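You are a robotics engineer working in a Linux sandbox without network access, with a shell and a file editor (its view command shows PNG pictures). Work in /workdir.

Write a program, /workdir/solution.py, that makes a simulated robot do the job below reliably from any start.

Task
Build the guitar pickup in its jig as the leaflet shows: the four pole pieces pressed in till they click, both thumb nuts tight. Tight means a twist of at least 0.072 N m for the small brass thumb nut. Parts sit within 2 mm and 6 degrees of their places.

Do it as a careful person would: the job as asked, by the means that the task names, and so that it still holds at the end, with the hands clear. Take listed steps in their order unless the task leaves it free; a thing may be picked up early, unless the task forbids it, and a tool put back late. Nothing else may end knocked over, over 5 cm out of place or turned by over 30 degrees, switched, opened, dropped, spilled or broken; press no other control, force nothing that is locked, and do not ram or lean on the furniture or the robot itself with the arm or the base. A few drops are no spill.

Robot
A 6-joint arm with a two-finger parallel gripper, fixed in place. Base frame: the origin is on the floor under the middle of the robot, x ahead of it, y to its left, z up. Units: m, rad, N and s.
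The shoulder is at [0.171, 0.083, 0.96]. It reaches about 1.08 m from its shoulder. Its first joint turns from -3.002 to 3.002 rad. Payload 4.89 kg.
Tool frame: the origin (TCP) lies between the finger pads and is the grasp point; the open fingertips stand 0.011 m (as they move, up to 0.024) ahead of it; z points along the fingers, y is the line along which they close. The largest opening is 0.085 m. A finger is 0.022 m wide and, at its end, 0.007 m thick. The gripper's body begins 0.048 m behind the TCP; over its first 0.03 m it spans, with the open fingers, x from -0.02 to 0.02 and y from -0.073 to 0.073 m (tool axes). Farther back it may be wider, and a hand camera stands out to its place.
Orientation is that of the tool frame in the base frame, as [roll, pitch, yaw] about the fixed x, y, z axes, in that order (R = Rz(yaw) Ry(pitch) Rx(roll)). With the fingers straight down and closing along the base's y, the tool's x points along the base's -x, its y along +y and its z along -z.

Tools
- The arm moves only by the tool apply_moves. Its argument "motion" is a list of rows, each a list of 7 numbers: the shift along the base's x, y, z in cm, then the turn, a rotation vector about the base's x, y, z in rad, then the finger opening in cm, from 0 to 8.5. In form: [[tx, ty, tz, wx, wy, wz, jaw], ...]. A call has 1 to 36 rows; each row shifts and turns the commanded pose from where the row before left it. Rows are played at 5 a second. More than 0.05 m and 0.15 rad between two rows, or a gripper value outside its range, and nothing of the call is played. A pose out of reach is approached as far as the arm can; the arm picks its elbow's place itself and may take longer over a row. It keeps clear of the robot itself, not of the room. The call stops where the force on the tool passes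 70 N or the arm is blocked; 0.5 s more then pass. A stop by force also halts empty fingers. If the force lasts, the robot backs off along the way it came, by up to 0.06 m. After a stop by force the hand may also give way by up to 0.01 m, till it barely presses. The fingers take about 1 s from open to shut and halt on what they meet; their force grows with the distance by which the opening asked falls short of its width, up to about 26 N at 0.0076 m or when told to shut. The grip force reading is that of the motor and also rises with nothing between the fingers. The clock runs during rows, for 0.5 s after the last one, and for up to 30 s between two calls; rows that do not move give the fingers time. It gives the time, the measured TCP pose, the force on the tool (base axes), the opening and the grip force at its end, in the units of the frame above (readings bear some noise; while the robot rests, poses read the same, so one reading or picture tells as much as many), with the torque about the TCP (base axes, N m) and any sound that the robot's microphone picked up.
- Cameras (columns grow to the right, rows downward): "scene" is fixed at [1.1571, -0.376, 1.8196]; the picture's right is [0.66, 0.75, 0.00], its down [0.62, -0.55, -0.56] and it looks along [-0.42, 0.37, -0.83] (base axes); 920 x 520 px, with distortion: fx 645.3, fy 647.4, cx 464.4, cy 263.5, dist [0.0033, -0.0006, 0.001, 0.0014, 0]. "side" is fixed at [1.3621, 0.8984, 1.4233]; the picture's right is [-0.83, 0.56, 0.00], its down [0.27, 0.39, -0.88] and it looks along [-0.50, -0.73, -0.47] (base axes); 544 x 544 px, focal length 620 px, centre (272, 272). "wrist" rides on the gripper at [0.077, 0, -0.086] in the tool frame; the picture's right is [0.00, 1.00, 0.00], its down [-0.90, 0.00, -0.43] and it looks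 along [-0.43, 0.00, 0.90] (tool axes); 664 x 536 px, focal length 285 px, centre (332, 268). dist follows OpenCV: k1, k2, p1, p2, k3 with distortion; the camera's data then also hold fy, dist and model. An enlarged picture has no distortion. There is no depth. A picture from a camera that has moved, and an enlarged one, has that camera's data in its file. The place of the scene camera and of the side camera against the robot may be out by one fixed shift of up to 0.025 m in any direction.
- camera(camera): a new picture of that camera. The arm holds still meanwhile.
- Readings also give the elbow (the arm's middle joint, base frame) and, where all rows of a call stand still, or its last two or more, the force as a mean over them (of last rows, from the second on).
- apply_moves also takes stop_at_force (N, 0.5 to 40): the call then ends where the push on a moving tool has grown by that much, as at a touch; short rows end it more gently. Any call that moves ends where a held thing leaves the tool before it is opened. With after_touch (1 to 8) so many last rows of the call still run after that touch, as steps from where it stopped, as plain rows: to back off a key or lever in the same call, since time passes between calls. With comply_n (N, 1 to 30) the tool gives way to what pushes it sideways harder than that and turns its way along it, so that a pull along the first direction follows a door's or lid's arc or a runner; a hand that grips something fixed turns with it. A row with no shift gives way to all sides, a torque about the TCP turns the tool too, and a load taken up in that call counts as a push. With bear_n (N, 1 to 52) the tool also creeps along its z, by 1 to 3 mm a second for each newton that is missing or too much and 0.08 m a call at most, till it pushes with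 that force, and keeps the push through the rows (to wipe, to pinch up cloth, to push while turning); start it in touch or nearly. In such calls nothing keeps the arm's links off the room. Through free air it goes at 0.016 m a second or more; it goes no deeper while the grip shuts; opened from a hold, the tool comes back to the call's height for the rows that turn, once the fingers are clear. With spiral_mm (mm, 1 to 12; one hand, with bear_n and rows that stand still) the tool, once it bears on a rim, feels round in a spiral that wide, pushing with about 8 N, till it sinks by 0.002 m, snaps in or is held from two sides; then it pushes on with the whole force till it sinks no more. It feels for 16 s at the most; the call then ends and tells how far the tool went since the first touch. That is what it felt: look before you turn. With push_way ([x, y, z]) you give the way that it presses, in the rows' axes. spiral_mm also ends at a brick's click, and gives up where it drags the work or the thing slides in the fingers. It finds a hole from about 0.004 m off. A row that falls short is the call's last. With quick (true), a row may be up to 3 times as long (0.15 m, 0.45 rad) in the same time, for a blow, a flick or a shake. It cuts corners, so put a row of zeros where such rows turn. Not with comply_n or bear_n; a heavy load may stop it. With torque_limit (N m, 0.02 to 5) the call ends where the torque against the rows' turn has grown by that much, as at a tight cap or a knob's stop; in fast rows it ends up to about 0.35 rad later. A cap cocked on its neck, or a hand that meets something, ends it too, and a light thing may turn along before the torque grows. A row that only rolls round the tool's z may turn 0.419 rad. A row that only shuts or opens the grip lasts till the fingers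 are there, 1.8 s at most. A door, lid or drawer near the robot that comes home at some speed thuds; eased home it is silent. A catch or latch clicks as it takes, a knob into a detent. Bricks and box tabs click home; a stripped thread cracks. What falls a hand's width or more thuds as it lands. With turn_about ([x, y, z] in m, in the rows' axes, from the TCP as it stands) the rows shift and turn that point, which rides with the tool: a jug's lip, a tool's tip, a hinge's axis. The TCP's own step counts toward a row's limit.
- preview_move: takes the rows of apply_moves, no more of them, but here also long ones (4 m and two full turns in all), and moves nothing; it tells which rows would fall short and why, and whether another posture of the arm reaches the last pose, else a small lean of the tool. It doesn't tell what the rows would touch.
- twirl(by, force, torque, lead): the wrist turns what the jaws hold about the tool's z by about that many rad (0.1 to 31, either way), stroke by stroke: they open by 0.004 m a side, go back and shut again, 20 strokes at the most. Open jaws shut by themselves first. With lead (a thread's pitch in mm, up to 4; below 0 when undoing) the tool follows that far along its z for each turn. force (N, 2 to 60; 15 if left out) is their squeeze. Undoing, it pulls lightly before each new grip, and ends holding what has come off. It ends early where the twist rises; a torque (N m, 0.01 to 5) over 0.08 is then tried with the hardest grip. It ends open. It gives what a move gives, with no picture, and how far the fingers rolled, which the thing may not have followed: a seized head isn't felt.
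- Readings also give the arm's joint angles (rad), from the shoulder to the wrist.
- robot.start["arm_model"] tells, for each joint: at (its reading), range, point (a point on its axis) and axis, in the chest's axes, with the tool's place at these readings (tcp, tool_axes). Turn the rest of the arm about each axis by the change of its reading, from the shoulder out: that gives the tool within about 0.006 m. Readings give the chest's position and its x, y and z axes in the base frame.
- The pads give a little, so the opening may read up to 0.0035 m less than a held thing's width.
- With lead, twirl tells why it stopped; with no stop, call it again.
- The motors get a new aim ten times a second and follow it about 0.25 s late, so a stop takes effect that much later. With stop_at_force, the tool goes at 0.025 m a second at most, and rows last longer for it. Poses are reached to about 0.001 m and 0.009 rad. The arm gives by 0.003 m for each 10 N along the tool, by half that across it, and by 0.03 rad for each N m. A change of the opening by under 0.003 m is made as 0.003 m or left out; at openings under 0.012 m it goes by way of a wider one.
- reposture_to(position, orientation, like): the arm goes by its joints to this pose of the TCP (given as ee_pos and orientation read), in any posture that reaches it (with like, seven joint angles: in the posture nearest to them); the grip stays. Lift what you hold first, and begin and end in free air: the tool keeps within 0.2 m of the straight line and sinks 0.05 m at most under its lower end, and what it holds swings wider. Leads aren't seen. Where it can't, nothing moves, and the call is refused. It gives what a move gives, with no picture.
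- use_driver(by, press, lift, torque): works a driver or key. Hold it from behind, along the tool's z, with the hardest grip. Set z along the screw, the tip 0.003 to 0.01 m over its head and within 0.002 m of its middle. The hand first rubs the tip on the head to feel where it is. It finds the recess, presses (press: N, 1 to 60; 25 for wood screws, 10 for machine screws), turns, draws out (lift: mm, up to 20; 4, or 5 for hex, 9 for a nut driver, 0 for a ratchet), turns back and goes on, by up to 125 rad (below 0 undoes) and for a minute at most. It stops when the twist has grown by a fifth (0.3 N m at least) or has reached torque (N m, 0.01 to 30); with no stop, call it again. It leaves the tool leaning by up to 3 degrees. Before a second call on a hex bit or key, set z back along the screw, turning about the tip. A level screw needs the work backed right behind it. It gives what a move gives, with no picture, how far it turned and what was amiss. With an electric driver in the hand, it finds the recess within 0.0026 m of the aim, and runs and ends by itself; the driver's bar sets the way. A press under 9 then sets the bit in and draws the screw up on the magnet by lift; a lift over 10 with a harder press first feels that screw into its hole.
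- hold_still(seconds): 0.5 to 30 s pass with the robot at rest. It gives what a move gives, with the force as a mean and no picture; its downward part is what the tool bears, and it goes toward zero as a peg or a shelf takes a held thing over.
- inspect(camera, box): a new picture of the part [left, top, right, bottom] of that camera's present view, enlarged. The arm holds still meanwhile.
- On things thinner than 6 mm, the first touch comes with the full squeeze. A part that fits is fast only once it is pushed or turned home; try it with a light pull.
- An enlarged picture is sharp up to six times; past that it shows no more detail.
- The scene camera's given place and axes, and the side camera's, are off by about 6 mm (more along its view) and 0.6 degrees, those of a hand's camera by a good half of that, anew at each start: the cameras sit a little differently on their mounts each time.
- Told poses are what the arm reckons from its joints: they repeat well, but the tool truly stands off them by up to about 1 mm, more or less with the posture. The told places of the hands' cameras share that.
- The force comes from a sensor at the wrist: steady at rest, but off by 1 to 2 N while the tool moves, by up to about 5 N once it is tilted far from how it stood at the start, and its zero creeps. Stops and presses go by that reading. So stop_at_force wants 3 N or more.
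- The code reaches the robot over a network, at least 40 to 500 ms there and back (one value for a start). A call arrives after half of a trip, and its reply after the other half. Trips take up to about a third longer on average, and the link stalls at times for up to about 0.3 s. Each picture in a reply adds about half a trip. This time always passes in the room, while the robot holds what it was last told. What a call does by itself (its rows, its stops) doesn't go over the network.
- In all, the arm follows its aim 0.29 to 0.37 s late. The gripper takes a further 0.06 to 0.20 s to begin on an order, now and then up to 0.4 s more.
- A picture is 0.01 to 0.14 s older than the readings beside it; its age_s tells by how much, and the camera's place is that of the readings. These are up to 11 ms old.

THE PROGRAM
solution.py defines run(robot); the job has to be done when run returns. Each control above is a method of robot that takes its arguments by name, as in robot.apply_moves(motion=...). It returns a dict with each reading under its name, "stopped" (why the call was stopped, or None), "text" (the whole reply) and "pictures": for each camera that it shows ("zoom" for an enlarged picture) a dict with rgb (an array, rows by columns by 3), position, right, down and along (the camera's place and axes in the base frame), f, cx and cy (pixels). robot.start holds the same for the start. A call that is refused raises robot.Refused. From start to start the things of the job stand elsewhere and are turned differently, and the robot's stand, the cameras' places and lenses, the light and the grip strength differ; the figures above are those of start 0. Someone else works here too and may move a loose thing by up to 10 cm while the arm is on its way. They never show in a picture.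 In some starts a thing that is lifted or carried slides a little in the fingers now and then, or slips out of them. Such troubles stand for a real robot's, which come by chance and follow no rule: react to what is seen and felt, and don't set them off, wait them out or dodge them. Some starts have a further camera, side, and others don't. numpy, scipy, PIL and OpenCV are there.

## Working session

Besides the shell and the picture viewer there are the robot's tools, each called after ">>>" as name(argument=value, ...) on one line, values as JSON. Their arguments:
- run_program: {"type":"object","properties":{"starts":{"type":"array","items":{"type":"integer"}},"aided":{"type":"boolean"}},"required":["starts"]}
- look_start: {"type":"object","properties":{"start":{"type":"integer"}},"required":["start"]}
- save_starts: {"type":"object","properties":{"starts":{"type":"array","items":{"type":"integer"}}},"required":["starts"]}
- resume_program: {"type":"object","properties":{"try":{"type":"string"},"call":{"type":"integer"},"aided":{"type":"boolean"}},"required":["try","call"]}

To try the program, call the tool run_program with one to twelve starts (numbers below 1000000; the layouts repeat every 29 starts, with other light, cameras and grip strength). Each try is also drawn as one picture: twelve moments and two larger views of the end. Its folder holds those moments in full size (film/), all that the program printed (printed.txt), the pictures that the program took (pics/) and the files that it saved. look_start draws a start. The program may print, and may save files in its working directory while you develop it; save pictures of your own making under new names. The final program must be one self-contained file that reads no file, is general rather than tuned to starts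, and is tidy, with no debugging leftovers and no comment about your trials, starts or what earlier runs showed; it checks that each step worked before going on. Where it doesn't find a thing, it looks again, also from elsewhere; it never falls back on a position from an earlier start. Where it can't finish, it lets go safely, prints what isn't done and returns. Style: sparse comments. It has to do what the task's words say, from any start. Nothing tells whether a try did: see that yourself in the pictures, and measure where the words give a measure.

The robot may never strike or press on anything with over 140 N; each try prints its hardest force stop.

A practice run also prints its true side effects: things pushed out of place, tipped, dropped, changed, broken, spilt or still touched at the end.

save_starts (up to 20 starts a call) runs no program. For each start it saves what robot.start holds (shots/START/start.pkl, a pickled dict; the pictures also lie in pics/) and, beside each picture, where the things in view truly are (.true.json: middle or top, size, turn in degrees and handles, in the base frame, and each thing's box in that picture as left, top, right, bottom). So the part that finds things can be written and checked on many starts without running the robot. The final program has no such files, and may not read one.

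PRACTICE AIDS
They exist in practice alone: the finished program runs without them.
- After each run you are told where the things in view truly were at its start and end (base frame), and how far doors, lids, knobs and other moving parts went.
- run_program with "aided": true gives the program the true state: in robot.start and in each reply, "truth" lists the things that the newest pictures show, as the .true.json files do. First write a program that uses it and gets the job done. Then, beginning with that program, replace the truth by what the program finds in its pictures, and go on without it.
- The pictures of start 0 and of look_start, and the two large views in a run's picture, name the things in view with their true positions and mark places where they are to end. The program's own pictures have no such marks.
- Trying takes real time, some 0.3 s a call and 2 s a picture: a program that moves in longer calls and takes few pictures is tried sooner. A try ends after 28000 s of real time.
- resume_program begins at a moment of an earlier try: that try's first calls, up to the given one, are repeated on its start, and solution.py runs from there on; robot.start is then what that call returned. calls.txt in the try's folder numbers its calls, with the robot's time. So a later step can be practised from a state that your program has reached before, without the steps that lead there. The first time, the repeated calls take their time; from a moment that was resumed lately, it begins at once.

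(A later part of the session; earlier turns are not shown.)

```bash
cd /workdir && cat src/j_hand.py src/k_job.py
```

```text
# ---------------------------------------------------------------- taking and putting down

class Handler(Looker):
    def pick(self, part, grip):
        arm, scene = self.arm, self.scene
        rise_over = scene.roof(scene.bench)
        starts = [shifted(grip.tool, -back * grip.way) for back in (38, 50, 65, 80)]
        start = next((T for T in starts if rise_over(hand_points(T, grip.wide, grip.wide)) < -2), starts[-1])
        self.travel(arm.within_reach(start), grip.wide)
        if abs(arm.gap - grip.wide) > 1:
            arm.set_jaw(grip.wide)
        arm.go(shifted(grip.tool, -grip.stretch * grip.way), step=10)
        view = arm.look(part.middle, 2.2 * part.shape.radius + 30)
        spinning = part.kind in ROUND and nearest_lie(part.kind, part.pose) != QUARTER
        match = fit(part.shape, grip.pose, [view], FINE, UPRIGHT if spinning else STEADY, scene.solids(part))
        if match.score < .25 or norm(match.pose[:3, 3] - grip.pose[:3, 3]) > 2.5:
            self.failures.append((part.middle, None))
            raise Trouble(f'the {NAMES[part.kind]} has moved')
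        target, part.pose = match.pose @ inv(grip.pose) @ grip.tool, match.pose
        if arm.feel(shifted(target, 1.5 * grip.grounded * grip.way)):
            if (target[:3, 3] - arm.tool[:3, 3]) @ grip.way > grip.spare:
                pads = itertools.product((-8, 0, 8), (-grip.wide / 2 - 3, grip.wide / 2 + 3), [tip_reach(grip.wide)])
                scene.bumps = np.vstack([scene.bumps, carry(arm.tool, list(pads))])
                raise Trouble(f'a finger met something beside the {NAMES[part.kind]}')
            arm.go(shifted(arm.aim, -.5 * grip.way))
        arm.set_jaw(0)
        if not max(grip.hold.width - 4, 1.2) < arm.gap < grip.shut + 4:
            arm.set_jaw(grip.wide)
            self.failures.append((part.middle, grip.hold))
            part.racked, part.fallen = False, True
            raise Trouble(f'the fingers missed the {NAMES[part.kind]}')
        self.part, self.hold, self.held = part, grip.hold, in_fingers(inv(arm.tool) @ part.pose, grip.hold)
        part.racked = False
        scene.bumps = scene.bumps[np.linalg.norm(scene.bumps - part.middle, axis=1) > part.shape.radius + 15]
        arm.go(arm.within_reach(shifted(arm.aim, 14 * UP)), step=4)
        self.check_held()

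    def holds_part(self):
        return self.part is not None and self.arm.gap > max(self.hold.width - 4, 1.2)

    def check_held(self):
        """Measures how the part sits in the fingers."""
        arm, part = self.arm, self.part
        if not self.holds_part():
            raise Trouble('the part slipped out of the fingers')
        view = arm.look(carry(arm.tool @ self.held, part.shape.middle), 2.4 * part.shape.radius + 25)
        edge_on = part.kind in ROUND or self.hold.half_length > 5 * self.hold.width
        leeway = np.array((3, .3, .1, .002, .002, .002) if edge_on else (3, .5, 1.5, .05, .2, .05))
        match = fit(part.shape, view.tool @ self.held, [view], FINE + (.4, .4), leeway, axes=view.tool[:3, :3])
        if match.score < .55 and not edge_on:
            starts = [turned(shifted(held, (x, 0, 0)), (0, pitch, 0)) for held in (self.held, in_fingers(self.held, self.hold, 1))
                      for x, pitch in itertools.product((0, 4, -4, 8, -8), (0, .15, -.15, .3, -.3))]
            match = best([match] + [fit(part.shape, view.tool @ T, [view], COARSE + FINE, leeway * (2, 2, 2, 4, 2, 2),
                                        axes=view.tool[:3, :3]) for T in starts])
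        held = inv(view.tool) @ match.pose
        drift = held[0, 3] - self.held[0, 3]
        if part.kind in ROUND and drift > .6:
            # To the camera, a slide down the fingers looks like a shift toward it.
            sight = carry(held, part.shape.middle) - arm.mount[:3, 3]
            held = shifted(held, -sight * drift / sight[0])
        self.held, part.pose = held, view.tool @ held

    def let_go(self):
        arm, part = self.arm, self.part
        part.pose, self.part = arm.tool @ self.held, None
        arm.set_jaw(arm.gap + 6)
        arm.go(arm.within_reach(arm.aim @ pose((0, 0, -22))), step=6)

    def ways_to_lie(self):
        """How the held part can be let go on the bench, the right way up first: its pose then, and once it has settled."""
        kind, gap = self.part.kind, self.arm.gap
        for lie in LIES[kind]:
            alike = {lie, -lie} | ({math.pi - lie, lie - math.pi} if kind in REVERSIBLE else set())
            options = []
            for roll, more in itertools.product(alike, set(np.linspace(-1, 1, 23) * TIPS[kind])):
                T = resting(kind, roll + more)
                tool = T @ inv(self.held)
                sunk = max(.5 - hand_points(tool, gap, gap + 6)[:, 2].min(), 0)
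                if tool[2, 2] < -math.cos(1.1) and sunk < (3.5 if kind in ROUND else 14):
                    options.append((15 * abs(more) + sunk, shifted(T, sunk * UP), resting(kind, roll)))
            if options:
                yield min(options, key=lambda option: option[0])[1:]

    def where_to_lay(self):
        """The hand's pose over a free piece of the bench, and the held part's pose once it lies there."""
        arm, scene, part = self.arm, self.scene, self.part
        rise_over = scene.roof(scene.bench, part)
        half_width = part.shape.hi[1]
        room = 36 if part.kind in ROUND else half_width + 16
        for released, settled in self.ways_to_lie():
            spots = scene.free_spots(part.shape.hi[0] - half_width, room, part.middle, part)
            for spot, turn in itertools.product(itertools.islice(spots, 1500), (0, math.pi)):
                spot = spot @ pose(turn=(0, 0, turn))
                tool, laid = spot @ released @ inv(self.held), Thing(part.kind, tidied(part.kind, spot @ settled))
                if (norm(spot[:2, 3] - part.middle[:2]) > 20 and abs(yaw_and_lean(tool)[0]) < 2.3
                        and all(arm.can_take(T, scene.bench) for T in (tool, shifted(tool, 40 * UP), hand_pose(spot[:3, 3] + 70 * UP)))
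                        and rise_over(hand_points(tool, arm.gap, arm.gap + 6)) < .5 and not self.brushes(tool, 30)
                        and (part.kind not in ROUND or tilt_of(laid.pose) < .1 or any(self.tipping_grips(laid, rise_over)))):
                    return tool, laid.pose
        scene.bumps = scene.bumps[:0]
        raise Trouble(f'there is no room to put the {NAMES[part.kind]} down')

    def set_down(self):
        """Lays the held part on the bench, as nearly the right way up as the hand can turn it."""
        arm, scene, part = self.arm, self.scene, self.part
        for within in ((2.5, 4, 15) if part.kind in ROUND else (11, 15, 15)):
            tool, settled = self.where_to_lay()
            self.travel(shifted(tool, 20 * UP))
            arm.feel(shifted(tool, -8 * UP), step=1.5)
            part.pose = arm.tool @ self.held
            if arm.tool[2, 3] - tool[2, 3] < within:
                self.let_go()
                part.pose, part.fallen = settled, True
                return
            scene.bumps = np.vstack([scene.bumps, part.cloud[::10]])
        raise Trouble(f'the {NAMES[part.kind]} did not come down on the bench')

    def take(self, part, seat=None, depth=0):
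        """Picks a part up, after putting aside what lies on it or leaves the fingers no room."""
        scene = self.scene
        if not self.locate(part):
            self.forget(part)
            raise Trouble(f'the {NAMES[part.kind]} is no longer where it was')
        grip, in_way = self.grip_or_hindrance(part, seat)
        if in_way and depth < 3:
            self.take(in_way, None, depth + 1)
            self.set_down()
            return self.take(part, seat, depth + 1)
        if grip is None:
            scene.bumps = scene.bumps[:0]
            self.failures.append((part.middle, None))
            raise Trouble(f'there is no room to grip the {NAMES[part.kind]}')
        self.pick(part, grip)


# ---------------------------------------------------------------- the job

STEPS = ([('base', 0)] + [('pole', x) for x in POLE_X] + [(kind, 0) for kind in ('coil', 'fibre', 'cover', 'ring')]
         + [('nut', x) for x in STUD_X])
NUDGES = ((0, 0), (0, 0), (.6, 0), (-.6, 0), (0, .6), (0, -.6), (1.2, 0), (-1.2, 0), (0, 1.2), (0, -1.2))
TIGHT, PITCH = .12, .7


def sits(part, seat, height=1.5):
    """Whether a part lies in its place, or no more than that height over it."""
    miss = part.middle - carry(seat, part.shape.middle)
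    askew = 0 if part.kind in ROUND else wrap(yaw_of(part.pose) - yaw_of(seat), math.pi)
    return (norm(miss[:2]) < (3.5 if part.kind == 'nut' else 2) and -2 < miss[2] < height and abs(askew) < .1
            and tilt_of(part.pose) < (.2 if part.kind in ROUND else .06))


class Job(Handler):
    def __init__(self, robot):
        super().__init__(robot)
        self.stack = []

    def seat_of(self, kind, x):
        foot = self.stack[0].pose if self.stack else self.jig.pose @ pose((0, 0, JIG_FLOOR))
        return foot @ pose((x, 0, SEATS[kind].height))

    def stack_views(self, x=0., width=170):
        return self.close_views(carry(self.jig.pose, (x, 0, 20)), width, yaw_of(self.jig.pose), 46)

    def follow_base(self, views):
        """The base plate has some play in the jig; it is measured by itself or by what hides it."""
        top = ([part for part in self.stack if part.kind in ('base', 'cover', 'ring')] or [self.jig])[-1]
        match = fit(top.shape, top.pose, views, FINE, LEVEL / 4, self.scene.solids(top))
        if match.score > .25:
            top.pose = match.pose
        if self.stack:
            self.stack[0].pose = pose((*top.pose[:2, 3], self.stack[0].pose[2, 3]), (0, 0, yaw_of(top.pose)))

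    def stud_seat(self, x):
        seat = self.seat_of('nut', x)
        match = fit(SHAPES['stud'], seat, self.stack_views(x, 70), FINE[1:], UPRIGHT / 3)
        return match.pose if match.score > .3 and norm(match.pose[:3, 3] - seat[:3, 3]) < 1.5 else seat

    def next_part(self, kind, seat):
        """The loose part of a kind that lies nearest to the seat, once the lost parts have been looked for."""
        scene = self.scene
        for _ in range(6):
            if self.lost and scene.missing((lost := self.lost.pop()).kind):
                self.search_again(lost.kind, seat, lost.middle)
        for shift in SHIFTS + SHIFTS[:1]:
            parts = [thing for thing in scene.all(kind) if thing.loose]
            if parts:
                return min(parts, key=lambda part: norm(part.middle - seat[:3, 3]))
            self.search_again(kind, seat, shift=shift)
        raise GiveUp(f'the {NAMES[kind]} was not found')

    def clear_seat(self, part, seat):
        """Puts aside the loose things that lie where the part or the fingers have to go."""
        for thing in [thing for thing in self.scene.things if thing.loose and thing is not part]:
            if (abs(carry(inv(seat), thing.cloud)[:, :2]) < part.shape.hi[:2] + (3, 14)).all(1).any():
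                self.take(thing)
                self.set_down()

    def placing(self, seat):
        part = self.part
        return self.can_place(part.kind, self.hold, self.held, seat, self.scene.obstacles(seat[:3, 3], part))

    def fetch(self, part, seat):
        """Takes a part so that it can go into its place, laying it down and turning it over as often as that takes."""
        for _ in range(5):
            self.take(part, seat)
            if self.placing(seat) is not None:
                return
            self.set_down()
        raise Trouble(f'no grip serves to fit the {NAMES[part.kind]}')

    def lower_onto(self, seat):
        """Lowers the held part into its place, feeling about where it stands on the rim."""
        arm, part = self.arm, self.part
        guide = SEATS[part.kind]
        self.travel(shifted(self.placing(seat), UP * (guide.rim + 8)))
        for nudge in NUDGES:
            self.check_held()
            goal = self.placing(seat)
            if goal is None:
                raise Trouble(f'the {NAMES[part.kind]} sits badly in the fingers')
            goal = shifted(goal, seat[:3, :2] @ nudge)
            hover = shifted(goal, UP * (guide.rim + 2.5))
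            arm.settle(hover, carry(self.held, [(x, 0, 0) for x in (part.shape.lo[0], part.shape.hi[0])]), .3)
            arm.feel(shifted(arm.aim, -UP * (guide.rim + 4)), 4 if part.kind in ROUND else 5)
            if arm.tool[2, 3] - goal[2, 3] < guide.slack:
                return
            arm.go(shifted(arm.aim, UP * (hover[2, 3] + 3 - arm.aim[2, 3])), step=6)
        raise Trouble(f'the {NAMES[part.kind]} did not go in')

    def press_home(self, seat):
        """Presses a pole piece till it clicks: in the grip, then with the shut fingertips."""
        arm = self.arm
        for force in (15, 20):
            if not arm.heard('snap'):
                arm.feel(shifted(arm.aim, -12 * UP), force, 1.5)
        self.let_go()
        if not arm.heard('snap'):
            top = hand_pose(carry(seat, (0, 0, SHAPES['pole'].hi[2] + tip_reach(0))), wrap(yaw_of(seat), math.pi))
            self.travel(arm.within_reach(shifted(top, 10 * UP)), 0)
            arm.set_jaw(0)
            arm.feel(shifted(top, -25 * UP), 40, 1.5)
            arm.go(shifted(top, 12 * UP), step=6)
        if not arm.heard('snap'):
            raise Trouble('the pole piece did not click')

    def screw_down(self, part, seat):
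        """Turns a nut until it is tight, centring the hand on the stud now and then."""
        arm, hold = self.arm, HOLDS['nut'][0]
        lowest_grip = hand_pose(carry(seat @ hold.frame, (0, 0, tip_reach(hold.width) - hold.depth)), 1.2)
        height = part.pose[2, 3] - seat[2, 3]
        self.travel(shifted(lowest_grip, 20 * UP), hold.width + 10)
        arm.set_jaw(hold.width + 10)
        for _ in range(8):
            arm.settle(shifted(lowest_grip, UP * np.clip(height - 1.5, 0, 3)), [(0, 0, 20)], .4)
            stop = arm.twirl(12, TIGHT, PITCH)
            height -= 12 * PITCH / 2 / math.pi
            if 'torque asked' in stop or 'on nothing' in stop:
                break
        arm.go(shifted(arm.aim, 20 * UP), step=6)
        if 'torque asked' not in stop:
            self.forget(part)
            raise Trouble('the thumb nut did not come tight')

    def confirm(self, part, seat, x):
        """Looks whether a part sits in its place; returns the views."""
        views = self.stack_views(x, 100 if part.kind == 'nut' else 170)
        starts = (seat, part.pose, shifted(part.pose, seat[:3, 3] - part.pose[:3, 3]))
        match = best(fit(part.shape, T, views, COARSE + FINE, FREE / 4, self.scene.solids(part)) for T in starts)
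        part.pose = tidied(part.kind, match.pose)
        if match.score < .3 or not sits(part, seat):
            self.forget(part)
            raise Trouble(f'the {NAMES[part.kind]} is not in its place')
        return views

    def install(self, kind, x, again):
        seat, views = self.seat_of(kind, x), None
        if kind == 'pole' and not again and not self.scene.missing(kind):
            self.before = self.watch()
        part = self.next_part(kind, seat)
        if kind == 'pole':
            there = self.arm.heard('snap')
        else:
            there = again and sits(part, seat, height=SEATS[kind].slack if kind == 'nut' else 1.5)
        if not there:
            self.clear_seat(part, seat)
            if kind == 'base' or again:
                self.follow_base(self.stack_views(0, 200))
            seat = self.stud_seat(x) if kind == 'nut' else self.seat_of(kind, x)
            self.fetch(part, seat)
            self.lower_onto(seat)
            if kind == 'pole':
                self.press_home(seat)
            else:
                self.let_go()
        if kind == 'nut':
            self.screw_down(part, seat)
        if kind == 'nut' or kind != 'pole' and not there:
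            views = self.confirm(part, seat, x)
        miss = part.middle - carry(seat, part.shape.middle)
        part.pose, part.loose = shifted(seat, (*miss[:2] * (kind != 'pole'), 0)), False
        self.stack.append(part)
        if kind != 'nut':
            self.follow_base(views or self.stack_views())

    def recover(self):
        """Gets the hand empty and clear."""
        arm = self.arm
        if self.part:
            self.part.pose = arm.tool @ self.held
        if self.holds_part():
            arm.go(arm.within_reach(shifted(arm.aim, 14 * UP)), step=4)
            self.check_held()
            return self.set_down()
        if self.part:
            self.forget(self.part)
            self.part = None
        with contextlib.suppress(Trouble):
            arm.go(arm.within_reach(arm.aim @ pose((0, 0, -25))), step=6)

    def persist(self, kind, x):
        """Does a step, beginning it anew after each trouble."""
        done, self.arm.sounds, self.failures = len(self.stack), [], []
        for attempt in range(10):
            try:
                if attempt:
                    self.recover()
                if attempt in (3, 6):
                    self.take_stock(self.tiles())
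                if len(self.stack) == done:
                    self.install(kind, x, attempt > 0)
                return
            except Trouble as trouble:
                print('Trying again:', trouble)
        raise GiveUp(f'the {NAMES[kind]} could not be fitted')

    def withdraw(self):
        try:
            if self.part:
                self.recover()
        except (Trouble, GiveUp):
            self.part = None
            self.arm.set_jaw(self.arm.gap + 8)
        if self.jig:
            self.travel(hand_pose((*self.jig.pose[:2, 3] - (130, 60), self.scene.bench + 200)), Arm.OPEN)


def run(robot):
    job = Job(robot)
    try:
        job.survey()
        for kind, x in STEPS:
            job.persist(kind, x)
        print('The pickup is built.')
    except (Trouble, GiveUp, robot.Refused) as reason:
        print(f'Stopped: {reason}. Not fitted:', ', '.join(NAMES[kind] for kind, _ in STEPS[len(job.stack):]))
    try:
        job.withdraw()
    except (Trouble, robot.Refused) as reason:
        print('The arm could not withdraw:', reason)
```

```bash
cd /workdir && cat hooks.py x_slip.py x_poles.py build.py tmp/st.sh tmp/poledata.py tmp/pole.py show.py lib.py; ls; ls runs | tail -30
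```

```text
# ==== development hooks
import pickle, time, traceback
np.set_printoptions(precision=2, suppress=True, linewidth=200)
_L = dict(views=[], events=[], job=None, depth=0, f=None, calls=0)
def _say(*a):
    j = _L['job']; t = j.arm.reply['t'] if j else 0
    _L['f'].write('%6.1f v%-3d %s%s\n' % (t, len(_L['views']), ' ' * _L['depth'], ' '.join(str(x) for x in a))); _L['f'].flush()
def _p(T):
    return '(%.1f %.1f %.1f y%.2f t%.2f)' % (*T[:3, 3], yaw_of(T), tilt_of(T))
def _fmt(x):
    if isinstance(x, Thing): return x.kind + _p(x.pose)
    if isinstance(x, Grip): return 'Grip(c%.1f %s yaw%.2f lean%.2f shut%.1f wide%.1f spare%.1f bench%d)' % (x.cost, x.tool[:3, 3], yaw_and_lean(x.tool)[0], norm(yaw_and_lean(x.tool)[1]), x.shut, x.wide, x.spare, x.grounded)
    if isinstance(x, np.ndarray) and x.shape == (4, 4): return _p(x)
    if isinstance(x, float): return '%.2f' % x
    if isinstance(x, (list, np.ndarray)): return '[%d]' % len(x)
    return str(x)
def _trace(cls, name, after=None):
    f = getattr(cls, name)
    def g(self, *a, **k):
        if not after: _say('>', name, *map(_fmt, a))
        _L['depth'] += 1
        try: r = f(self, *a, **k)
        finally: _L['depth'] -= 1
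        if after: _say(name, after(self, r, *a))
        return r
    setattr(cls, name, g)
_look = Arm.look
def _look2(self, point, width):
    v = _look(self, point, width); v.n = len(_L['views'])
    _L['views'].append(dict(rgb=cv2.imencode('.jpg', v.rgb, [cv2.IMWRITE_JPEG_QUALITY, 97, cv2.IMWRITE_JPEG_SAMPLING_FACTOR, cv2.IMWRITE_JPEG_SAMPLING_FACTOR_444])[1], f=v.f, cx=v.centre[0] + .5, cy=v.centre[1] + .5, tool=v.tool, gap=v.gap, mount=self.mount,
                            things=[(t.kind, t.pose, t.loose) for t in _L['job'].scene.things], bench=_L['job'].scene.bench, truth=_L.get('truth'), held=_L['job'].part and (_L['job'].part.kind, _L['job'].held)))
    return v
Arm.look = _look2
_read = Arm.read
def _read2(self, reply):
    _read(self, reply); _L['calls'] += 1
    x = [l for l in reply.get('text', '').splitlines() if l.startswith('heard') or 'out of reach' in l]
    s = reply.get('stopped')
    if x or s and 'as much as was asked' not in s: _say('!!', x, s, 'gap %.1f' % self.gap, self.tool[:3, 3])
Arm.read = _read2
_fit = fit
def fit(shape, T, views, *a, **k):
    m = _fit(shape, T, views, *a, **k)
    import sys
    who = sys._getframe(1).f_code.co_name
    if who == '<genexpr>': who = sys._getframe(3).f_code.co_name
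    if who in ('pick', 'check_held', 'confirm', 'follow_base', 'stud_seat', 'locate'):
        kind = [n for n, s in SHAPES.items() if s is shape][0]
        _L['events'].append((who, kind, [v.n for v in views], T, m.pose, m.score))
        _say('  fit', who, kind, _p(m.pose), 'd', difference(m.pose, T) * (1, 1, 1, 100, 100, 100), 's', m.scores)
    return m
_match_near = match_near
def match_near(kind, guess, views, *a):
    m = _match_near(kind, guess, views, *a)
    import sys
    who = sys._getframe(1).f_code.co_name
    if who in ('locate', 'leads', '<listcomp>'):
        _L['events'].append((who, kind, [v.n for v in views], guess, m.pose, m.score))
        _say('  near', kind, _p(m.pose), 's%.2f c%.2f' % (m.score, m.colour))
    return m
_seek = Scene.seek
def _seek2(self, kind, views, *a):
    t = time.process_time(); R0 = _seek(self, kind, views, *a); R = sorted(R0, key=lambda m: -m.score - m.colour / 2)
    _L['events'].append(('seek', kind, [v.n for v in views], R[0].pose, R[0].pose, R[0].score))
    _say('  seek', kind, '%ds' % (time.process_time() - t), ' | '.join('%s s%.2f c%.2f' % (_p(m.pose), m.score, m.colour) for m in R[:3]))
    return R0
Scene.seek = _seek2
_stray = Scene.stray_poles
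def _stray2(self, before, after, *a):
    t = time.process_time(); R = list(_stray(self, before, after, *a))
    _L['events'].append(('stray', 'pole', [v.n for v in after], [v.n for v in before], max(R, key=lambda r: r[0])[1][0], 0))
    _say('  stray %ds' % (time.process_time() - t), ' | '.join('%.2f %s' % (s, _p(P[0])) for s, P in sorted(R, key=lambda r: -r[0])[:4]))
    return R
Scene.stray_poles = _stray2
for _n in ('survey', 'search_again', 'take', 'pick', 'set_down', 'install', 'lower_onto', 'let_go', 'confirm', 'recover', 'screw_down', 'withdraw', 'take_stock', 'press_home'):
    _trace(Job, _n)
_trace(Job, 'locate', lambda s, r, p, *a: '%d %s' % (r, _fmt(p)) + _truth(p))
_trace(Job, 'touch_bench', lambda s, r: (round(s.scene.bench, 2), difference(s.arm.mount, MOUNT) * (1, 1, 1, 1e3, 1e3, 1e3), len(s.scene.clutter)))
_KN = {'base': 'studded', 'coil': 'copper', 'fibre': 'fibre', 'cover': 'cream', 'ring': 'ring', 'pole': 'steel pole', 'nut': 'nut'}
def _truth(p):
    T = [t for t in _L.get('truth') or [] if _KN[p.kind] in t['name']]
    if not T: return ''
    t = min(T, key=lambda t: norm(np.array(t['centre']) * 1000 - p.middle))
    return ' TRUE %s t%d:%d' % (np.round(np.array(t['centre']) * 1000 - p.middle, 1), t['tilt'], math.degrees(tilt_of(p.pose)))
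_trace(Job, 'check_held', lambda s, r: '%s %s gap %.1f' % (s.held[:3, 3], rotvec(inv(DOWN) @ s.held), s.arm.gap) + _truth(s.part))
_trace(Arm, 'feel', lambda s, r, T, *a: '%d short %.2f at %s F %s %s' % (r, s.tool[2, 3] - T[2, 3], s.tool[:3, 3], s.force, a))
_trace(Arm, 'settle', lambda s, r, T, P, w: (carry(s.tool, P) - carry(T, P))[:, :2].ravel())
_trace(Arm, 'twirl', lambda s, r, *a: (r, s.tool[:3, 3], [l for l in s.reply['text'].splitlines() if l.split(':')[0] in ('fingers rolled', 'strokes', 'moment')]))
_init = Job.__init__
def _init2(self, robot):
    _init(self, robot); _L['job'] = self
Job.__init__ = _init2
_print = print
def print(*a):
    _say('####', *a); _print(round(_L['job'].arm.reply['t']), *a)
_run = run
class _Spy:
    def __init__(s, r): s.r = r; s.start = r.start; s.Refused = r.Refused
    def __getattr__(s, n):
        def f(**k):
            o = getattr(s.r, n)(**k)
            if n == 'inspect': _L['truth'] = o.get('truth')
            return o
        return f
def run(robot):
    robot = _Spy(robot)
    _L.update(views=[], events=[], job=None, depth=0, f=open('trace.txt', 'w'))
    t0 = time.process_time()
    try: _run(robot)
    except Exception:
        print(traceback.format_exc()[-900:])
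    j = _L['job']
    _print('cpu', round(time.process_time() - t0), 'views', len(_L['views']), 'calls', _L['calls'])
    pickle.dump(dict(views=_L['views'], events=_L['events'], clutter=j.scene.clutter, things=[(t.kind, t.pose, t.loose) for t in j.scene.things]), open('log.pkl', 'wb'))


# ==== drop parts on purpose to exercise the recovery
_X = dict(rng=None, left=None, drops=0, busy=False)
P_DROP, P_TILT, MAX_DROPS = 1., .7, 6
KINDS = ('pole',)
_pick0 = Job.pick
def _pick1(self, part, grip):
    if _X['rng'] is None: _X['rng'] = np.random.default_rng(int(self.arm.robot.start['pictures']['wrist']['rgb'].sum()))
    _X['left'] = None
    _pick0(self, part, grip)
    r = _X['rng']
    if r.random() < P_DROP and _X['drops'] < MAX_DROPS and not part.fallen and (not KINDS or part.kind in KINDS):
        _X['left'] = int(r.integers(2, 24))
Job.pick = _pick1
_play0 = Arm.play
def _play1(self, rows, **options):
    j = _L['job']
    if _X['left'] is None or not j or not j.part or options or self.jaw > 0:
        return _play0(self, rows, **options)
    if len(rows) <= _X['left']:
        _X['left'] -= len(rows)
        return _play0(self, rows, **options)
    n, _X['left'], r = _X['left'], None, _X['rng']
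    _X['drops'] += 1
    if n: _play0(self, rows[:n])
    self.resync(); tilt = r.random() < P_TILT
    if tilt:
        a = r.uniform(0, 6.28) if j.part.kind in ROUND else r.choice([0, math.pi]); t = r.uniform(.3, .7)
        T = self.within_reach(shifted(self.aim, 16 * UP) @ pose(turn=(t * math.cos(a), t * math.sin(a), 0)))
        if self.can_take(T, j.scene.bench) and not j.brushes(T, 30):
            _play0(self, self.rows(shifted(self.aim, 16 * UP)) + self.rows(T))
    _say('#### DROP', j.part.kind, tilt, _p(self.tool @ j.held))
    self.jaw = min(self.gap + 14, 85); _play0(self, self.still(3))
    up = hand_pose(self.aim[:3, 3] + 10 * UP, yaw_and_lean(self.aim)[0])
    _play0(self, self.rows(self.within_reach(up)))
    self.jaw = 0.; _play0(self, self.still(1))
    _print(round(self.reply['t']), 'DROP', j.part.kind)
    raise Trouble('dropped')
Arm.play = _play1
_run1 = run
def run(robot):
    _X.update(rng=None, left=None, drops=0)
    _run1(robot)

STEPS = STEPS[:5]
import glob,sys
s=''.join(open(f).read() for f in sorted(glob.glob('/workdir/src/*.py')))
for f in sys.argv[1:]: s+=open('/workdir/'+f).read()
compile(s,'solution.py','exec'); open('/workdir/solution.py','w').write(s)
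#!/bin/bash
/workdir/tr.sh $1 ${2:-0} ${3:-99999} ${4:-200} | grep -v "> install\|> recover\|follow_base\|settle\|fit check_held\|> let_go\|> take\|> lower\|> press\|snap\|fit locate\| near "
import sys; sys.path.insert(0,'/workdir')
from show import *
def lost_poles(D, ns):
    known=[carry(T,SHAPES[k].middle) for k,T,l in D['views'][ns[0]]['things'] if k=='pole']
    out=[]
    for n in ns:
        for t in D['views'][n]['truth'] or []:
            c=np.array(t['centre'])*1000
            if 'steel pole' in t['name'] and all(norm(c-k)>3 for k in known) and all(norm(c-o[0])>3 for o in out): out.append((c,t['tilt'],t['yaw']))
    return out
def cases():
    for f in sorted(glob.glob('/workdir/runs/02[2-9]*/log.pkl')+glob.glob('/workdir/runs/0[3-9]*/log.pkl')):
        run=f.split('/')[-2]; D=load(run)
        sets=[e[2] for e in D['events'] if e[0]=='seek' and e[1]=='pole' and len(e[2])==4]
        extra={'022_start41':50,'023_start43':42,'023_start47':52,'023_start35':54}
        if run in extra: n=extra[run]; sets=[[n,n+1,n+2],[n+3,n+4,n+5,n+6]]
        for ns in sets: yield run,D,ns
if __name__=='__main__':
    for run,D,ns in cases(): print(run,ns,[(np.round(c).tolist(),round(t)) for c,t,y in lost_poles(D,ns)])
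import sys,time; sys.path.insert(0,'/workdir/tmp')
from poledata import *
def scene_of(D,n):
    s=Scene(); s.bench=D['views'][n]['bench']; s.things=[Thing(k,T) for k,T,l in D['views'][n]['things']]; s.clutter=D['clutter']; return s
def area_of(views,s):
    P=np.array([v.on_level(np.array([332.,268]),s.bench+10) for v in views])[:,:2]
    if np.ptp(P,axis=0).max()>100:
        j=s.all('jig')[0].pose[:2,3]; return j+(-250,-370),j+(190,330)
    c=P.mean(0); return c-115,c+115
if __name__=='__main__':
  for k,(run,D,ns) in enumerate(cases()):
    if k%2!=int(sys.argv[1]): continue
    s=scene_of(D,ns[0]); views=[view(D,n) for n in ns]; lo,hi=area_of(views,s); truth=lost_poles(D,ns)
    t=time.process_time()
    feet,heads=s.pole_places(lo,hi); t1=time.process_time()-t
    U=[v.unexplained(s.solids()) for v in views]
    E=np.array([v.flanks(feet,heads,3) for v in U]); mid=(feet+heads)/2
    seen=np.array([v.sees(mid) for v in views])
    score=(E*seen).sum(0)/np.maximum(seen.sum(0),2.5)
    out=[]; sc=score.copy()
    for _ in range(25):
        i=sc.argmax(); d=min(norm(mid[i]-c) for c,_,_ in truth); out.append('%.2f%s'%(sc[i],'*%d'%d if d<8 else '')); sc[np.linalg.norm(mid-mid[i],axis=1)<9]=0
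    print(run,ns[0],len(truth),len(feet),'%.1f %.1fs'%(t1,time.process_time()-t),' '.join(o for j,o in enumerate(out) if j<5 or '*' in o and (out.__setitem__(j,o) or 1)),[j for j,o in enumerate(out) if '*' in o],flush=True)
import sys; from lib import *
def load(run):
    return pickle.load(open(glob.glob(f'/workdir/runs/*{run}*/log.pkl')[-1] if not run[0]=='0' else glob.glob(f'/workdir/runs/{run}*/log.pkl')[0],'rb'))
def view(D,n):
    d=D['views'][n]; return unpack(d,d['mount'])
def picture(D,n,plain=False):
    v=view(D,n); ev=[e for e in D['events'] if n in e[2] and e[4] is not None]
    im=draw(v,[] if plain else [(SHAPES[e[1]],e[4]) for e in ev[-6:]][::-1])
    cv2.putText(im,f'{n} '+' '.join(f'{e[0]}:{e[1]}' for e in ev[-2:]),(8,24),0,.8,(255,255,255),2); return im
if __name__=='__main__':
    D=load(sys.argv[1]); ns=sys.argv[2:]
    ims=[picture(D,int(n.rstrip('p')),n.endswith('p')) for n in ns]; k=len(ims)
    sheet(ims,min(k,4) if k not in (5,6) else 3,'tmp/a.png',1 if k<3 else .7 if k<7 else .6)
import glob,pickle
SRC=''.join(open(f).read() for f in sorted(glob.glob('/workdir/src/*.py')))
exec(compile(SRC,'/workdir/tmp/all.py','exec')); open('/workdir/tmp/all.py','w').write(SRC)
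np.set_printoptions(precision=2,suppress=True,linewidth=170)
def logview(l,mount):
    C=np.eye(4); C[:3,:3]=Rotation.from_matrix(np.array([l['right'],l['down'],l['along']]).T).as_matrix(); C[:3,3]=l['position']*1000
    t=C@inv(MOUNT); r=pose(np.array(l['st']['ee_pos'])*1000,Rotation.from_euler('xyz',l['st']['orientation']).as_rotvec())
    d=difference(r,t)/2
    return View(l,turned(shifted(t,d[:3]),d[3:]*.6),l['st']['finger_gap']*1000,mount)
def draw(view,items,past=False,mask=False):
    im=np.ascontiguousarray(view.rgb[...,::-1]).copy()
    if mask:
        cv2.drawContours(im,cv2.findContours(1-view.free,cv2.RETR_LIST,cv2.CHAIN_APPROX_NONE)[0],-1,(255,255,0),1)
    for k,(s,T) in enumerate(items):
        p,t,n=visible_edges(s,T,view,[o for j,o in enumerate(items) if j!=k])
        if len(p):
            for u in view.project(carry(T,p)): cv2.circle(im,tuple(np.round(u*16).astype(int)),12,(0,255,0) if k%2==0 else (255,128,0),-1,cv2.LINE_AA,4)
    return im
def sheet(ims,n,path='tmp/a.png',s=1):
    ims=list(ims)
    while len(ims)%n: ims.append(np.zeros_like(ims[0]))
    im=np.vstack([np.hstack(ims[i:i+n]) for i in range(0,len(ims),n)])
    cv2.imwrite('/workdir/'+path,cv2.resize(im,None,fx=s,fy=s,interpolation=cv2.INTER_AREA) if s!=1 else im)
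KINDS={'studded base plate':'base','copper coil':'coil','red fibre plate':'fibre','cream pickup cover':'cover','wooden mounting ring':'ring','steel pole piece':'pole','small brass thumb nut':'nut'}
def pack(v): return dict(rgb=cv2.imencode('.png',v.rgb)[1],f=v.f,cx=v.centre[0]+.5,cy=v.centre[1]+.5,tool=v.tool,gap=v.gap)
def unpack(d,mount=MOUNT): return View({**d,'rgb':cv2.imdecode(d['rgb'],1)},d['tool'],d['gap'],mount)
class Spy:
    """wraps the robot: keeps newest truth"""
    def __init__(s,r): s.r=r; s.start=r.start; s.Refused=r.Refused; s.truth={}; s.last=[]
    def __getattr__(s,n):
        def f(**k):
            o=getattr(s.r,n)(**k)
            if o.get('truth'):
                s.last=[t for t in o['truth'] if t['name'] in KINDS]
                for t in s.last: s.truth[(t['name'],tuple(t['centre']))]=t
            return o
        return f
__pycache__
build.py
cal0.py
cal1.py
cal2.py
cal3.py
dev.py
exp.py
hooks.py
lib.py
meas.py
meas2.py
meas3.py
pics
runs
shots
show.py
solution.py
src
start0
tab.py
tmp
tr.sh
v1
v2
v3
x_poles.py
x_slip.py
x_small.py
x_topple.py
018_start88
018_start97
019_start30
020_start40
021_start40
022_start40
022_start41
022_start42
022_start46
023_start35
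023_start43
023_start47
024_start100
024_start103
024_start104
024_start126
024_start93
024_start96
025_start117
025_start118
025_start119
025_start120
025_start121
025_start123
026_start118
026_start121
026_start124
026_start127
026_start128
026_start130
```

```bash
cd /workdir && cat tr.sh; tmp/st.sh 026_start128 0 260 170 | head -60; ls runs/026_start128 runs/026_start128/film
```

```text
#!/bin/bash
# tr.sh RUN FROM TO : compact trace between sim times
awk -v a=${2:-0} -v b=${3:-99999} '$1>=a && $1<=b' runs/*$1*/trace.txt | sed -e 's/  */ /g' -e 's/; the commanded pose is now the measured one//' | cut -c1-${4:-170}
 0.0 v0 > survey
 79.2 v13 feel 1 short 19.03 at [ 798.5 -126.2 883.8] F [ 1. -0.1 1.3] ()
 90.0 v13 feel 1 short 19.03 at [ 871.5 -210.1 883.8] F [ 0.5 -0.7 1.6] ()
 90.0 v13 touch_bench (np.float64(860.11), array([-2.44, 2.9 , 5.97, 3.65, -2.92, 1.56]), 3942)
 96.2 v15 locate 1 fibre(886.6 -145.0 870.0 y1.79 t0.57) TRUE [-0.4 -0. -0.3] t33:32
 96.2 v15 > pick fibre(886.6 -145.0 870.0 y1.79 t0.57) Grip(c4.2 [ 890.01 -145.62 883.35] yaw0.24 lean0.22 shut69.1 wide76.1 spare1.7 bench1)
 104.0 v16 fit pick fibre (887.1 -145.0 870.0 y1.79 t0.57) d [ 0.53 -0.04 -0.02 -0.01 0.14 0.07] s [0.83]
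 107.3 v16 feel 0 short 0.45 at [ 890.3 -145.7 882.3] F [ 0.7 0.9 -0.1] ()
 111.3 v17 check_held [ 0.52 0.16 12.97] [0.31 0.26 1.55] gap 69.2 TRUE [-1. -0.3 0.3] t32:32
 111.3 v17 > set_down
 122.8 v17 feel 1 short 7.05 at [ 851.1 -325.9 878.6] F [-0.5 0.1 1.1] ()
 138.6 v21 locate 1 base(688.5 -72.5 860.1 y1.43 t0.00) TRUE [-0.5 -0.5 -0.1] t0:0
 138.6 v21 > pick base(688.5 -72.5 860.1 y1.43 t0.00) Grip(c0.4 [688.54 -72.52 883.81] yaw1.43 lean0.00 shut30.0 wide37.0 spare3.5 bench1)
 144.4 v22 fit pick base (688.3 -72.4 860.1 y1.43 t0.00) d [-0.2 0.12 -0.04 -0.15 0.04 -0.14] s [0.86]
 148.3 v22 feel 1 short 0.63 at [688.5 -72.6 882.9] F [ 0.1 -0.6 0.2] ()
 152.8 v23 check_held [-0.28 0.09 23.86] [-0.01 -0. -0. ] gap 30.0 TRUE [-0.6 -0.6 0.6] t0:0
 158.8 v24 check_held [-0.11 0.17 23.61] [-0. -0. -0.] gap 30.0 TRUE [0.4 0.1 0.3] t0:0
 170.2 v24 feel 1 short 4.35 at [859. -85.2 894.7] F [0. 0.6 0.5] (5,)
 171.6 v25 check_held [ 0.1 0.18 23.29] [ 0. 0.04 -0. ] gap 30.0 TRUE [ 0.1 -0.2 0.3] t3:2
 175.2 v25 feel 1 short 5.45 at [859.5 -85.8 895.4] F [-0.2 0.1 0.4] (5,)
 176.5 v26 check_held [ 0.08 0.19 23.32] [ 0. 0.05 -0. ] gap 30.0 TRUE [-0. -0.2 -0.2] t0:0
 181.5 v26 feel 1 short 5.12 at [858.6 -85.4 895.3] F [0. 0.2 0. ] (5,)
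 182.9 v27 check_held [ 0.1 0.2 23.3] [ 0.01 0.06 -0. ] gap 30.0 TRUE [ 0. -0.7 -0.1] t1:0
 192.7 v27 feel 1 short 5.15 at [858.9 -87.1 895.2] F [-0.3 -0.3 0. ] (5,)
 194.1 v28 check_held [ 0.23 0.21 23.08] [ 0.01 0.07 -0. ] gap 30.0 TRUE [-0.3 -0.1 -0.6] t0:0
 194.1 v28 #### Trying again: the base plate sits badly in the fingers
 196.3 v29 check_held [ 0.08 0.16 23.3 ] [ 0.01 0.07 -0. ] gap 30.0 TRUE [-0.3 -0.2 0.1] t0:0
 196.3 v29 > set_down
 206.2 v29 feel 1 short 7.23 at [693.4 -64.6 884.2] F [0.2 0.3 1.3] ()
 219.6 v33 locate 1 base(694.2 -63.6 860.1 y1.57 t0.00) TRUE [-0.2 -0.4 -0.1] t0:0
 219.6 v33 > pick base(694.2 -63.6 860.1 y1.57 t0.00) Grip(c0.4 [694.19 -63.59 883.81] yaw1.57 lean0.00 shut30.0 wide37.0 spare3.5 bench1)
 225.3 v34 fit pick base (694.1 -63.5 860.1 y1.57 t0.00) d [-0.06 0.12 -0.05 -0.19 0.03 -0.12] s [0.88]
 229.3 v34 feel 1 short 0.73 at [694.6 -63.7 883. ] F [ 0.7 -0.2 0.8] ()
 234.1 v35 check_held [-0.19 0.1 24.12] [-0. -0. -0.] gap 30.0 TRUE [-0.3 -0.7 0.4] t0:0
 240.0 v36 check_held [-0.01 0.17 23.87] [ 0. -0. -0.] gap 30.0 TRUE [-0.1 -0.2 -0.1] t0:0
 243.7 v36 feel 1 short 3.27 at [859.8 -85. 893.9] F [ 0.7 0.2 -0.7] (5,)
 245.0 v37 check_held [ 0.04 0.18 23.71] [0. 0.02 0. ] gap 30.0 TRUE [-0.2 -0.6 -0.2] t1:0
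 258.1 v37 feel 1 short 3.42 at [859.5 -85.4 893.8] F [0.6 0.3 0.7] (5,)
 259.4 v38 check_held [ 0.16 0.19 23.48] [0.01 0.04 0. ] gap 30.0 TRUE [ 0.2 -0.1 0. ] t1:1
runs/026_start128:
calls.txt
film
film.png
log.pkl
pics
printed.txt
solution.py
trace.txt

runs/026_start128/film:
00_0s.png
01_32s.png
02_92s.png
03_123s.png
04_177s.png
05_220s.png
06_304s.png
07_377s.png
08_525s.png
09_650s.png
10_856s.png
11_949s.png
```

```bash
cd /workdir && tmp/st.sh 026_start130 130 700 170 | head -90
```

```text
 132.4 v23 check_held [ 0.21 -0.02 22.81] [-0. -0. -0.] gap 29.9 TRUE [-0.6 0. -0.3] t0:0
 138.2 v24 check_held [ 0.14 0.01 22.91] [-0. -0. -0.] gap 29.9 TRUE [-0.2 0.2 -0.2] t0:0
 148.5 v24 feel 1 short 2.11 at [860.1 -34.2 891.9] F [0.1 0. 0.7] (5,)
 151.4 v24 > confirm base(860.0 -34.4 869.0 y1.57 t0.00) (860.3 -34.8 868.3 y1.57 t0.00) 0
 157.3 v26 fit confirm base (860.3 -34.4 868.2 y1.57 t0.00) d [-0.01 0.31 -0.11 -0.08 -0. 0.23] s [0.82 0.83]
 157.3 v26 fit confirm base (860.3 -34.4 868.2 y1.57 t0.00) d [ 0.26 -0.05 -0.76 -0.07 -0.04 -0.03] s [0.82 0.83]
 157.3 v26 fit confirm base (860.3 -34.4 868.2 y1.57 t0.00) d [-0.01 0.31 -0.11 -0.07 -0.04 -0.03] s [0.82 0.83]
 174.3 v34 locate 1 pole(750.4 -53.0 864.8 y1.57 t0.00) TRUE [-0.4 0. -0.8] t0:0
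 174.3 v34 > pick pole(750.4 -53.0 864.8 y1.57 t0.00) Grip(c0.0 [750.37 -53.03 905.73] yaw0.26 lean0.00 shut6.0 wide13.0 spare7.8 bench0)
 178.9 v35 fit pick pole (750.2 -53.0 864.8 y-2.88 t0.00) d [-0.2 0.01 -0. 0. -0. -0. ] s [0.8]
 182.2 v35 feel 0 short -0.23 at [750.8 -52.8 905.5] F [ 0.3 -0.2 0.4] ()
 185.4 v36 check_held [ 0.87 -0.11 40.84] [ 0. -0. 3.14] gap 5.8 TRUE [-0.4 -0. -0.6] t0:0
 190.4 v36 #### DROP pole True (792.5 -63.4 905.7 y-2.20 t0.37)
 195.0 v36 #### Trying again: dropped
 196.8 v36 > search_again pole (860.3 -56.9 869.3 y1.57 t0.00) [3]
 208.8 v42 stray 1s 0.76 (750.3 -52.8 864.8 y0.00 t0.00) | 0.76 (750.3 -52.8 864.8 y0.00 t0.00) | 0.76 (765.7 -66.1 863.3 y1.83 t1.57) | 0.31 (716.3 -182.8 861.6 y2.88 t0
 214.8 v44 locate 1 pole(790.2 -59.9 863.2 y-1.23 t1.57) TRUE [ 0.1 -1.8 -0.2] t90:89
 225.1 v48 locate 1 pole(789.6 -59.5 863.2 y-1.19 t1.57) TRUE [ 0.4 -1.7 -0.2] t90:89
 225.1 v48 > pick pole(789.6 -59.5 863.2 y-1.19 t1.57) Grip(c4.0 [782.2 -62.5 884.44] yaw0.38 lean0.00 shut6.0 wide11.6 spare1.0 bench1)
 231.1 v49 fit pick pole (789.6 -59.4 863.2 y-1.19 t1.57) d [ 0.01 0.09 -0. 0. -0. 0.59] s [0.43]
 235.0 v49 feel 1 short 1.37 at [781.7 -62.5 884.3] F [-0.5 -0.5 0.3] ()
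 239.3 v50 check_held [-8. 0. 22.21] [ 1.21 -1.21 -1.21] gap 5.8 TRUE [-0.5 0.2 -0. ] t90:89
 239.3 v50 > set_down
 250.4 v50 feel 1 short 8.00 at [ 876.4 -252.8 885.4] F [-0.3 -0.7 0.4] ()
 260.4 v52 locate 1 pole(876.6 -270.7 863.2 y3.14 t1.57) TRUE [-0.6 -0.3 -0.2] t90:89
 260.4 v52 > pick pole(876.6 -270.7 863.2 y3.14 t1.57) Grip(c0.4 [ 876.75 -236.47 882.41] yaw1.57 lean1.00 shut6.0 wide14.0 spare1.5 bench1)
 269.2 v53 fit pick pole (876.5 -270.4 863.2 y3.13 t1.57) d [-0.13 0.33 0.01 -0.01 0. -0.72] s [0.69]
 272.4 v53 feel 1 short 1.39 at [ 877.3 -236. 882.3] F [ 0.4 -4.1 3.7] ()
 276.6 v54 check_held [ 2.54 0.11 39.24] [0.45 0.45 1.52] gap 6.1 TRUE [-0.6 -0.9 -0.5] t90:90
 276.6 v54 > set_down
 289.4 v54 feel 1 short 8.78 at [ 853.8 -260. 895.4] F [-0.3 -2.8 2.5] ()
 301.5 v56 locate 1 pole(854.7 -279.3 860.3 y0.87 t0.00) TRUE [-0.7 0.3 -0.3] t180:0
 301.5 v56 > pick pole(854.7 -279.3 860.3 y0.87 t0.00) Grip(c0.0 [ 854.67 -279.26 901.24] yaw0.34 lean0.00 shut6.0 wide13.0 spare7.8 bench0)
 305.0 v57 fit pick pole (854.7 -279.2 860.3 y-2.80 t0.00) d [-0.01 0.08 -0. 0. 0. -0. ] s [0.82]
 308.3 v57 feel 0 short -0.34 at [ 854.3 -278.9 900.9] F [-0.4 -0.9 -0.1] ()
 311.5 v58 check_held [-0.32 0.04 40.54] [-0. -0. -3.14] gap 6.1 TRUE [-0.8 -0.3 0.4] t180:0
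 315.7 v58 !! [] stopped in row 8: the held thing left the tool gap 0.0 [ 856.5 -187.5 945.8]
 315.7 v58 #### Trying again: the part slipped out of the fingers
 317.6 v58 > search_again pole (860.4 -57.0 869.3 y1.57 t0.00) [3]
 329.6 v64 stray 1s 0.78 (853.5 -219.3 863.3 y-2.09 t1.57) | 0.78 (853.5 -219.3 863.3 y-2.09 t1.57) | 0.78 (853.5 -219.3 863.3 y-2.09 t1.57) | 0.78 (853.5 -219.3 863.3 y-
 335.9 v66 locate 1 pole(854.4 -219.1 863.2 y-2.07 t1.57) TRUE [-1. -0.1 1.8] t100:89
 344.7 v70 locate 1 pole(750.3 -89.1 864.8 y1.57 t0.00) TRUE [-0.3 0.1 -0.8] t0:0
 344.7 v70 > pick pole(750.3 -89.1 864.8 y1.57 t0.00) Grip(c0.0 [750.26 -89.14 905.73] yaw0.26 lean0.00 shut6.0 wide13.0 spare7.8 bench0)
 349.4 v71 fit pick pole (749.9 -89.1 864.8 y-2.88 t0.00) d [-0.34 0.06 -0. -0. -0. 0. ] s [0.8]
 352.6 v71 feel 0 short -0.03 at [749.9 -89. 905.7] F [ 0.2 -0.5 -0.2] ()
 355.8 v72 check_held [-0.41 -0.1 40.85] [ 0. -0. 3.14] gap 5.8 TRUE [-0.4 0. -0.2] t0:0
 361.7 v72 #### DROP pole True (858.3 -60.7 908.2 y-1.79 t0.52)
 366.5 v72 #### Trying again: dropped
 380.8 v76 > search_again pole (860.3 -56.8 869.3 y1.57 t0.00) [3]
 395.6 v82 stray 1s 0.79 (854.3 -220.8 863.0 y-2.62 t1.17) | 0.79 (854.3 -220.8 863.0 y-2.62 t1.17) | 0.77 (1002.9 -111.3 863.3 y2.88 t1.57) | 0.77 (1002.9 -111.3 863.3 y
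 401.9 v84 locate 0 pole(854.3 -220.8 863.0 y-2.62 t1.17) TRUE [-6.3 -2.6 -3.1] t100:67
 406.0 v86 locate 1 pole(1007.0 -112.1 863.2 y2.85 t1.57) TRUE [-0.7 -0.4 -0.2] t90:89
 414.5 v90 locate 1 pole(750.3 -16.9 864.8 y1.57 t0.00) TRUE [-0.3 -0.1 -0.8] t0:0
 414.5 v90 > pick pole(750.3 -16.9 864.8 y1.57 t0.00) Grip(c0.0 [750.26 -16.91 905.73] yaw0.26 lean0.00 shut6.0 wide13.0 spare7.8 bench0)
 419.2 v91 fit pick pole (750.0 -17.1 864.8 y-2.88 t0.00) d [-0.29 -0.24 -0. -0.01 -0. -0. ] s [0.8]
 422.5 v91 feel 0 short -0.23 at [750.2 -16.6 905.5] F [-0.3 -0.6 0. ] ()
 425.6 v92 check_held [ 0.12 0.08 40.74] [-0. -0. -3.14] gap 5.8 TRUE [-0.4 -0.3 -0.1] t0:0
 428.5 v92 #### DROP pole False (782.7 -28.5 886.7 y-2.49 t0.00)
 432.9 v92 #### Trying again: dropped
 434.8 v92 > search_again pole (860.2 -56.9 869.3 y1.57 t0.00) [3]
 446.4 v98 stray 1s 0.78 (854.3 -220.8 863.0 y-2.62 t1.17) | 0.77 (1002.9 -111.3 863.3 y2.88 t1.57) | 0.77 (1002.9 -111.3 863.3 y2.88 t1.57) | 0.75 (750.3 -52.8 864.8 y0.
 452.7 v100 locate 0 pole(750.3 -52.8 864.8 y0.00 t0.00) TRUE [31.7 23.8 -4.8] t0:0
 456.1 v102 locate 0 pole(750.3 -16.8 864.8 y0.00 t0.00) TRUE [ 31.7 -12.2 -4.8] t0:0
 459.9 v104 locate 0 pole(750.3 -88.8 864.8 y0.00 t0.00) TRUE [31.7 59.8 -4.8] t0:0
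 468.6 v108 locate 1 pole(750.3 18.9 864.8 y1.57 t0.00) TRUE [-0.3 0.1 -0.8] t0:0
 468.6 v108 > pick pole(750.3 18.9 864.8 y1.57 t0.00) Grip(c0.0 [750.35 18.95 905.73] yaw0.26 lean0.00 shut6.0 wide13.0 spare7.8 bench0)
 473.2 v109 fit pick pole (750.6 19.1 864.8 y-2.88 t0.00) d [ 0.24 0.11 -0. -0. 0. -0. ] s [0.85]
 476.4 v109 feel 0 short -0.03 at [749.8 18.8 905.7] F [ 0.4 -0.6 -0.2] ()
 479.6 v110 check_held [-0.85 0.02 41.04] [-0.01 0. 3.14] gap 5.8 TRUE [-0.9 0.2 -0.8] t1:0
 485.4 v111 check_held [-0.92 0.03 41.04] [-0.01 0. 3.14] gap 5.8 TRUE [-0.7 -0.6 -0.6] t1:0
 487.4 v111 #### DROP pole True (852.9 -70.7 900.3 y-1.53 t0.38)
 492.4 v111 #### Trying again: dropped
 494.3 v111 > search_again pole (860.3 -57.0 869.3 y1.57 t0.00) [3]
 507.5 v117 stray 1s 0.79 (854.3 -220.8 863.0 y-2.62 t1.17) | 0.78 (1012.3 -84.8 863.2 y-0.52 t1.37) | 0.76 (750.3 -52.8 864.8 y0.00 t0.00) | 0.75 (750.3 -16.8 864.8 y0.0
 513.7 v119 locate 0 pole(748.3 21.2 865.4 y0.79 t0.22) TRUE [ 31.7 -48.2 -5.1] t0:12
 518.9 v121 locate 0 pole(854.3 -220.8 863.0 y-2.62 t1.17) TRUE [-6.3 -2.6 -3.1] t100:67
 524.1 v123 locate 0 pole(750.3 -52.8 864.8 y0.00 t0.00) TRUE [31.7 23.8 -4.8] t0:0
 534.2 v127 locate 1 pole(1007.1 -112.1 863.2 y2.85 t1.57) TRUE [-0.8 -0.4 -0.2] t90:89
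 534.2 v127 > pick pole(1007.1 -112.1 863.2 y2.85 t1.57) Grip(c4.7 [1011.75 -99.92 886.2 ] yaw-0.29 lean0.25 shut26.0 wide33.0 spare1.5 bench1)
 540.5 v128 fit pick pole (1007.0 -112.0 863.2 y2.85 t1.57) d [-0.06 0.14 -0. -0. 0. -0.31] s [0.86]
 544.5 v128 feel 0 short 0.66 at [1011.4 -100.1 885.4] F [-0.1 0.5 1.4] ()
 547.6 v129 check_held [ 6.57 -13. 21.8 ] [-0.27 -2.09 -2.09] gap 26.3 TRUE [ 0.2 0. -0.5] t90:90
 547.6 v129 > set_down
 558.9 v129 feel 1 short 7.47 at [ 887.4 -267.2 886. ] F [-0.2 0. 0.9] ()
 568.1 v131 locate 1 pole(886.5 -255.3 863.2 y0.01 t1.57) TRUE [ 2.4 1.3 -0.2] t90:89
 568.1 v131 > pick pole(886.5 -255.3 863.2 y0.01 t1.57) Grip(c0.4 [ 886.43 -247.12 882.41] yaw1.58 lean1.00 shut6.0 wide14.0 spare1.5 bench1)
 577.0 v132 fit pick pole (886.9 -281.3 863.2 y-3.13 t1.57) d [ 0.26 0.07 0. 0. -0. 0.73] s [0.35]
 580.7 v132 feel 1 short 1.59 at [ 885.8 -246.6 882.5] F [ 0.4 -5. 4.6] ()
 585.0 v133 check_held [ 1.57 0.12 40.42] [0.45 0.45 1.52] gap 6.1 TRUE [ 0.7 -0.1 0.3] t90:89
 585.0 v133 > set_down
```

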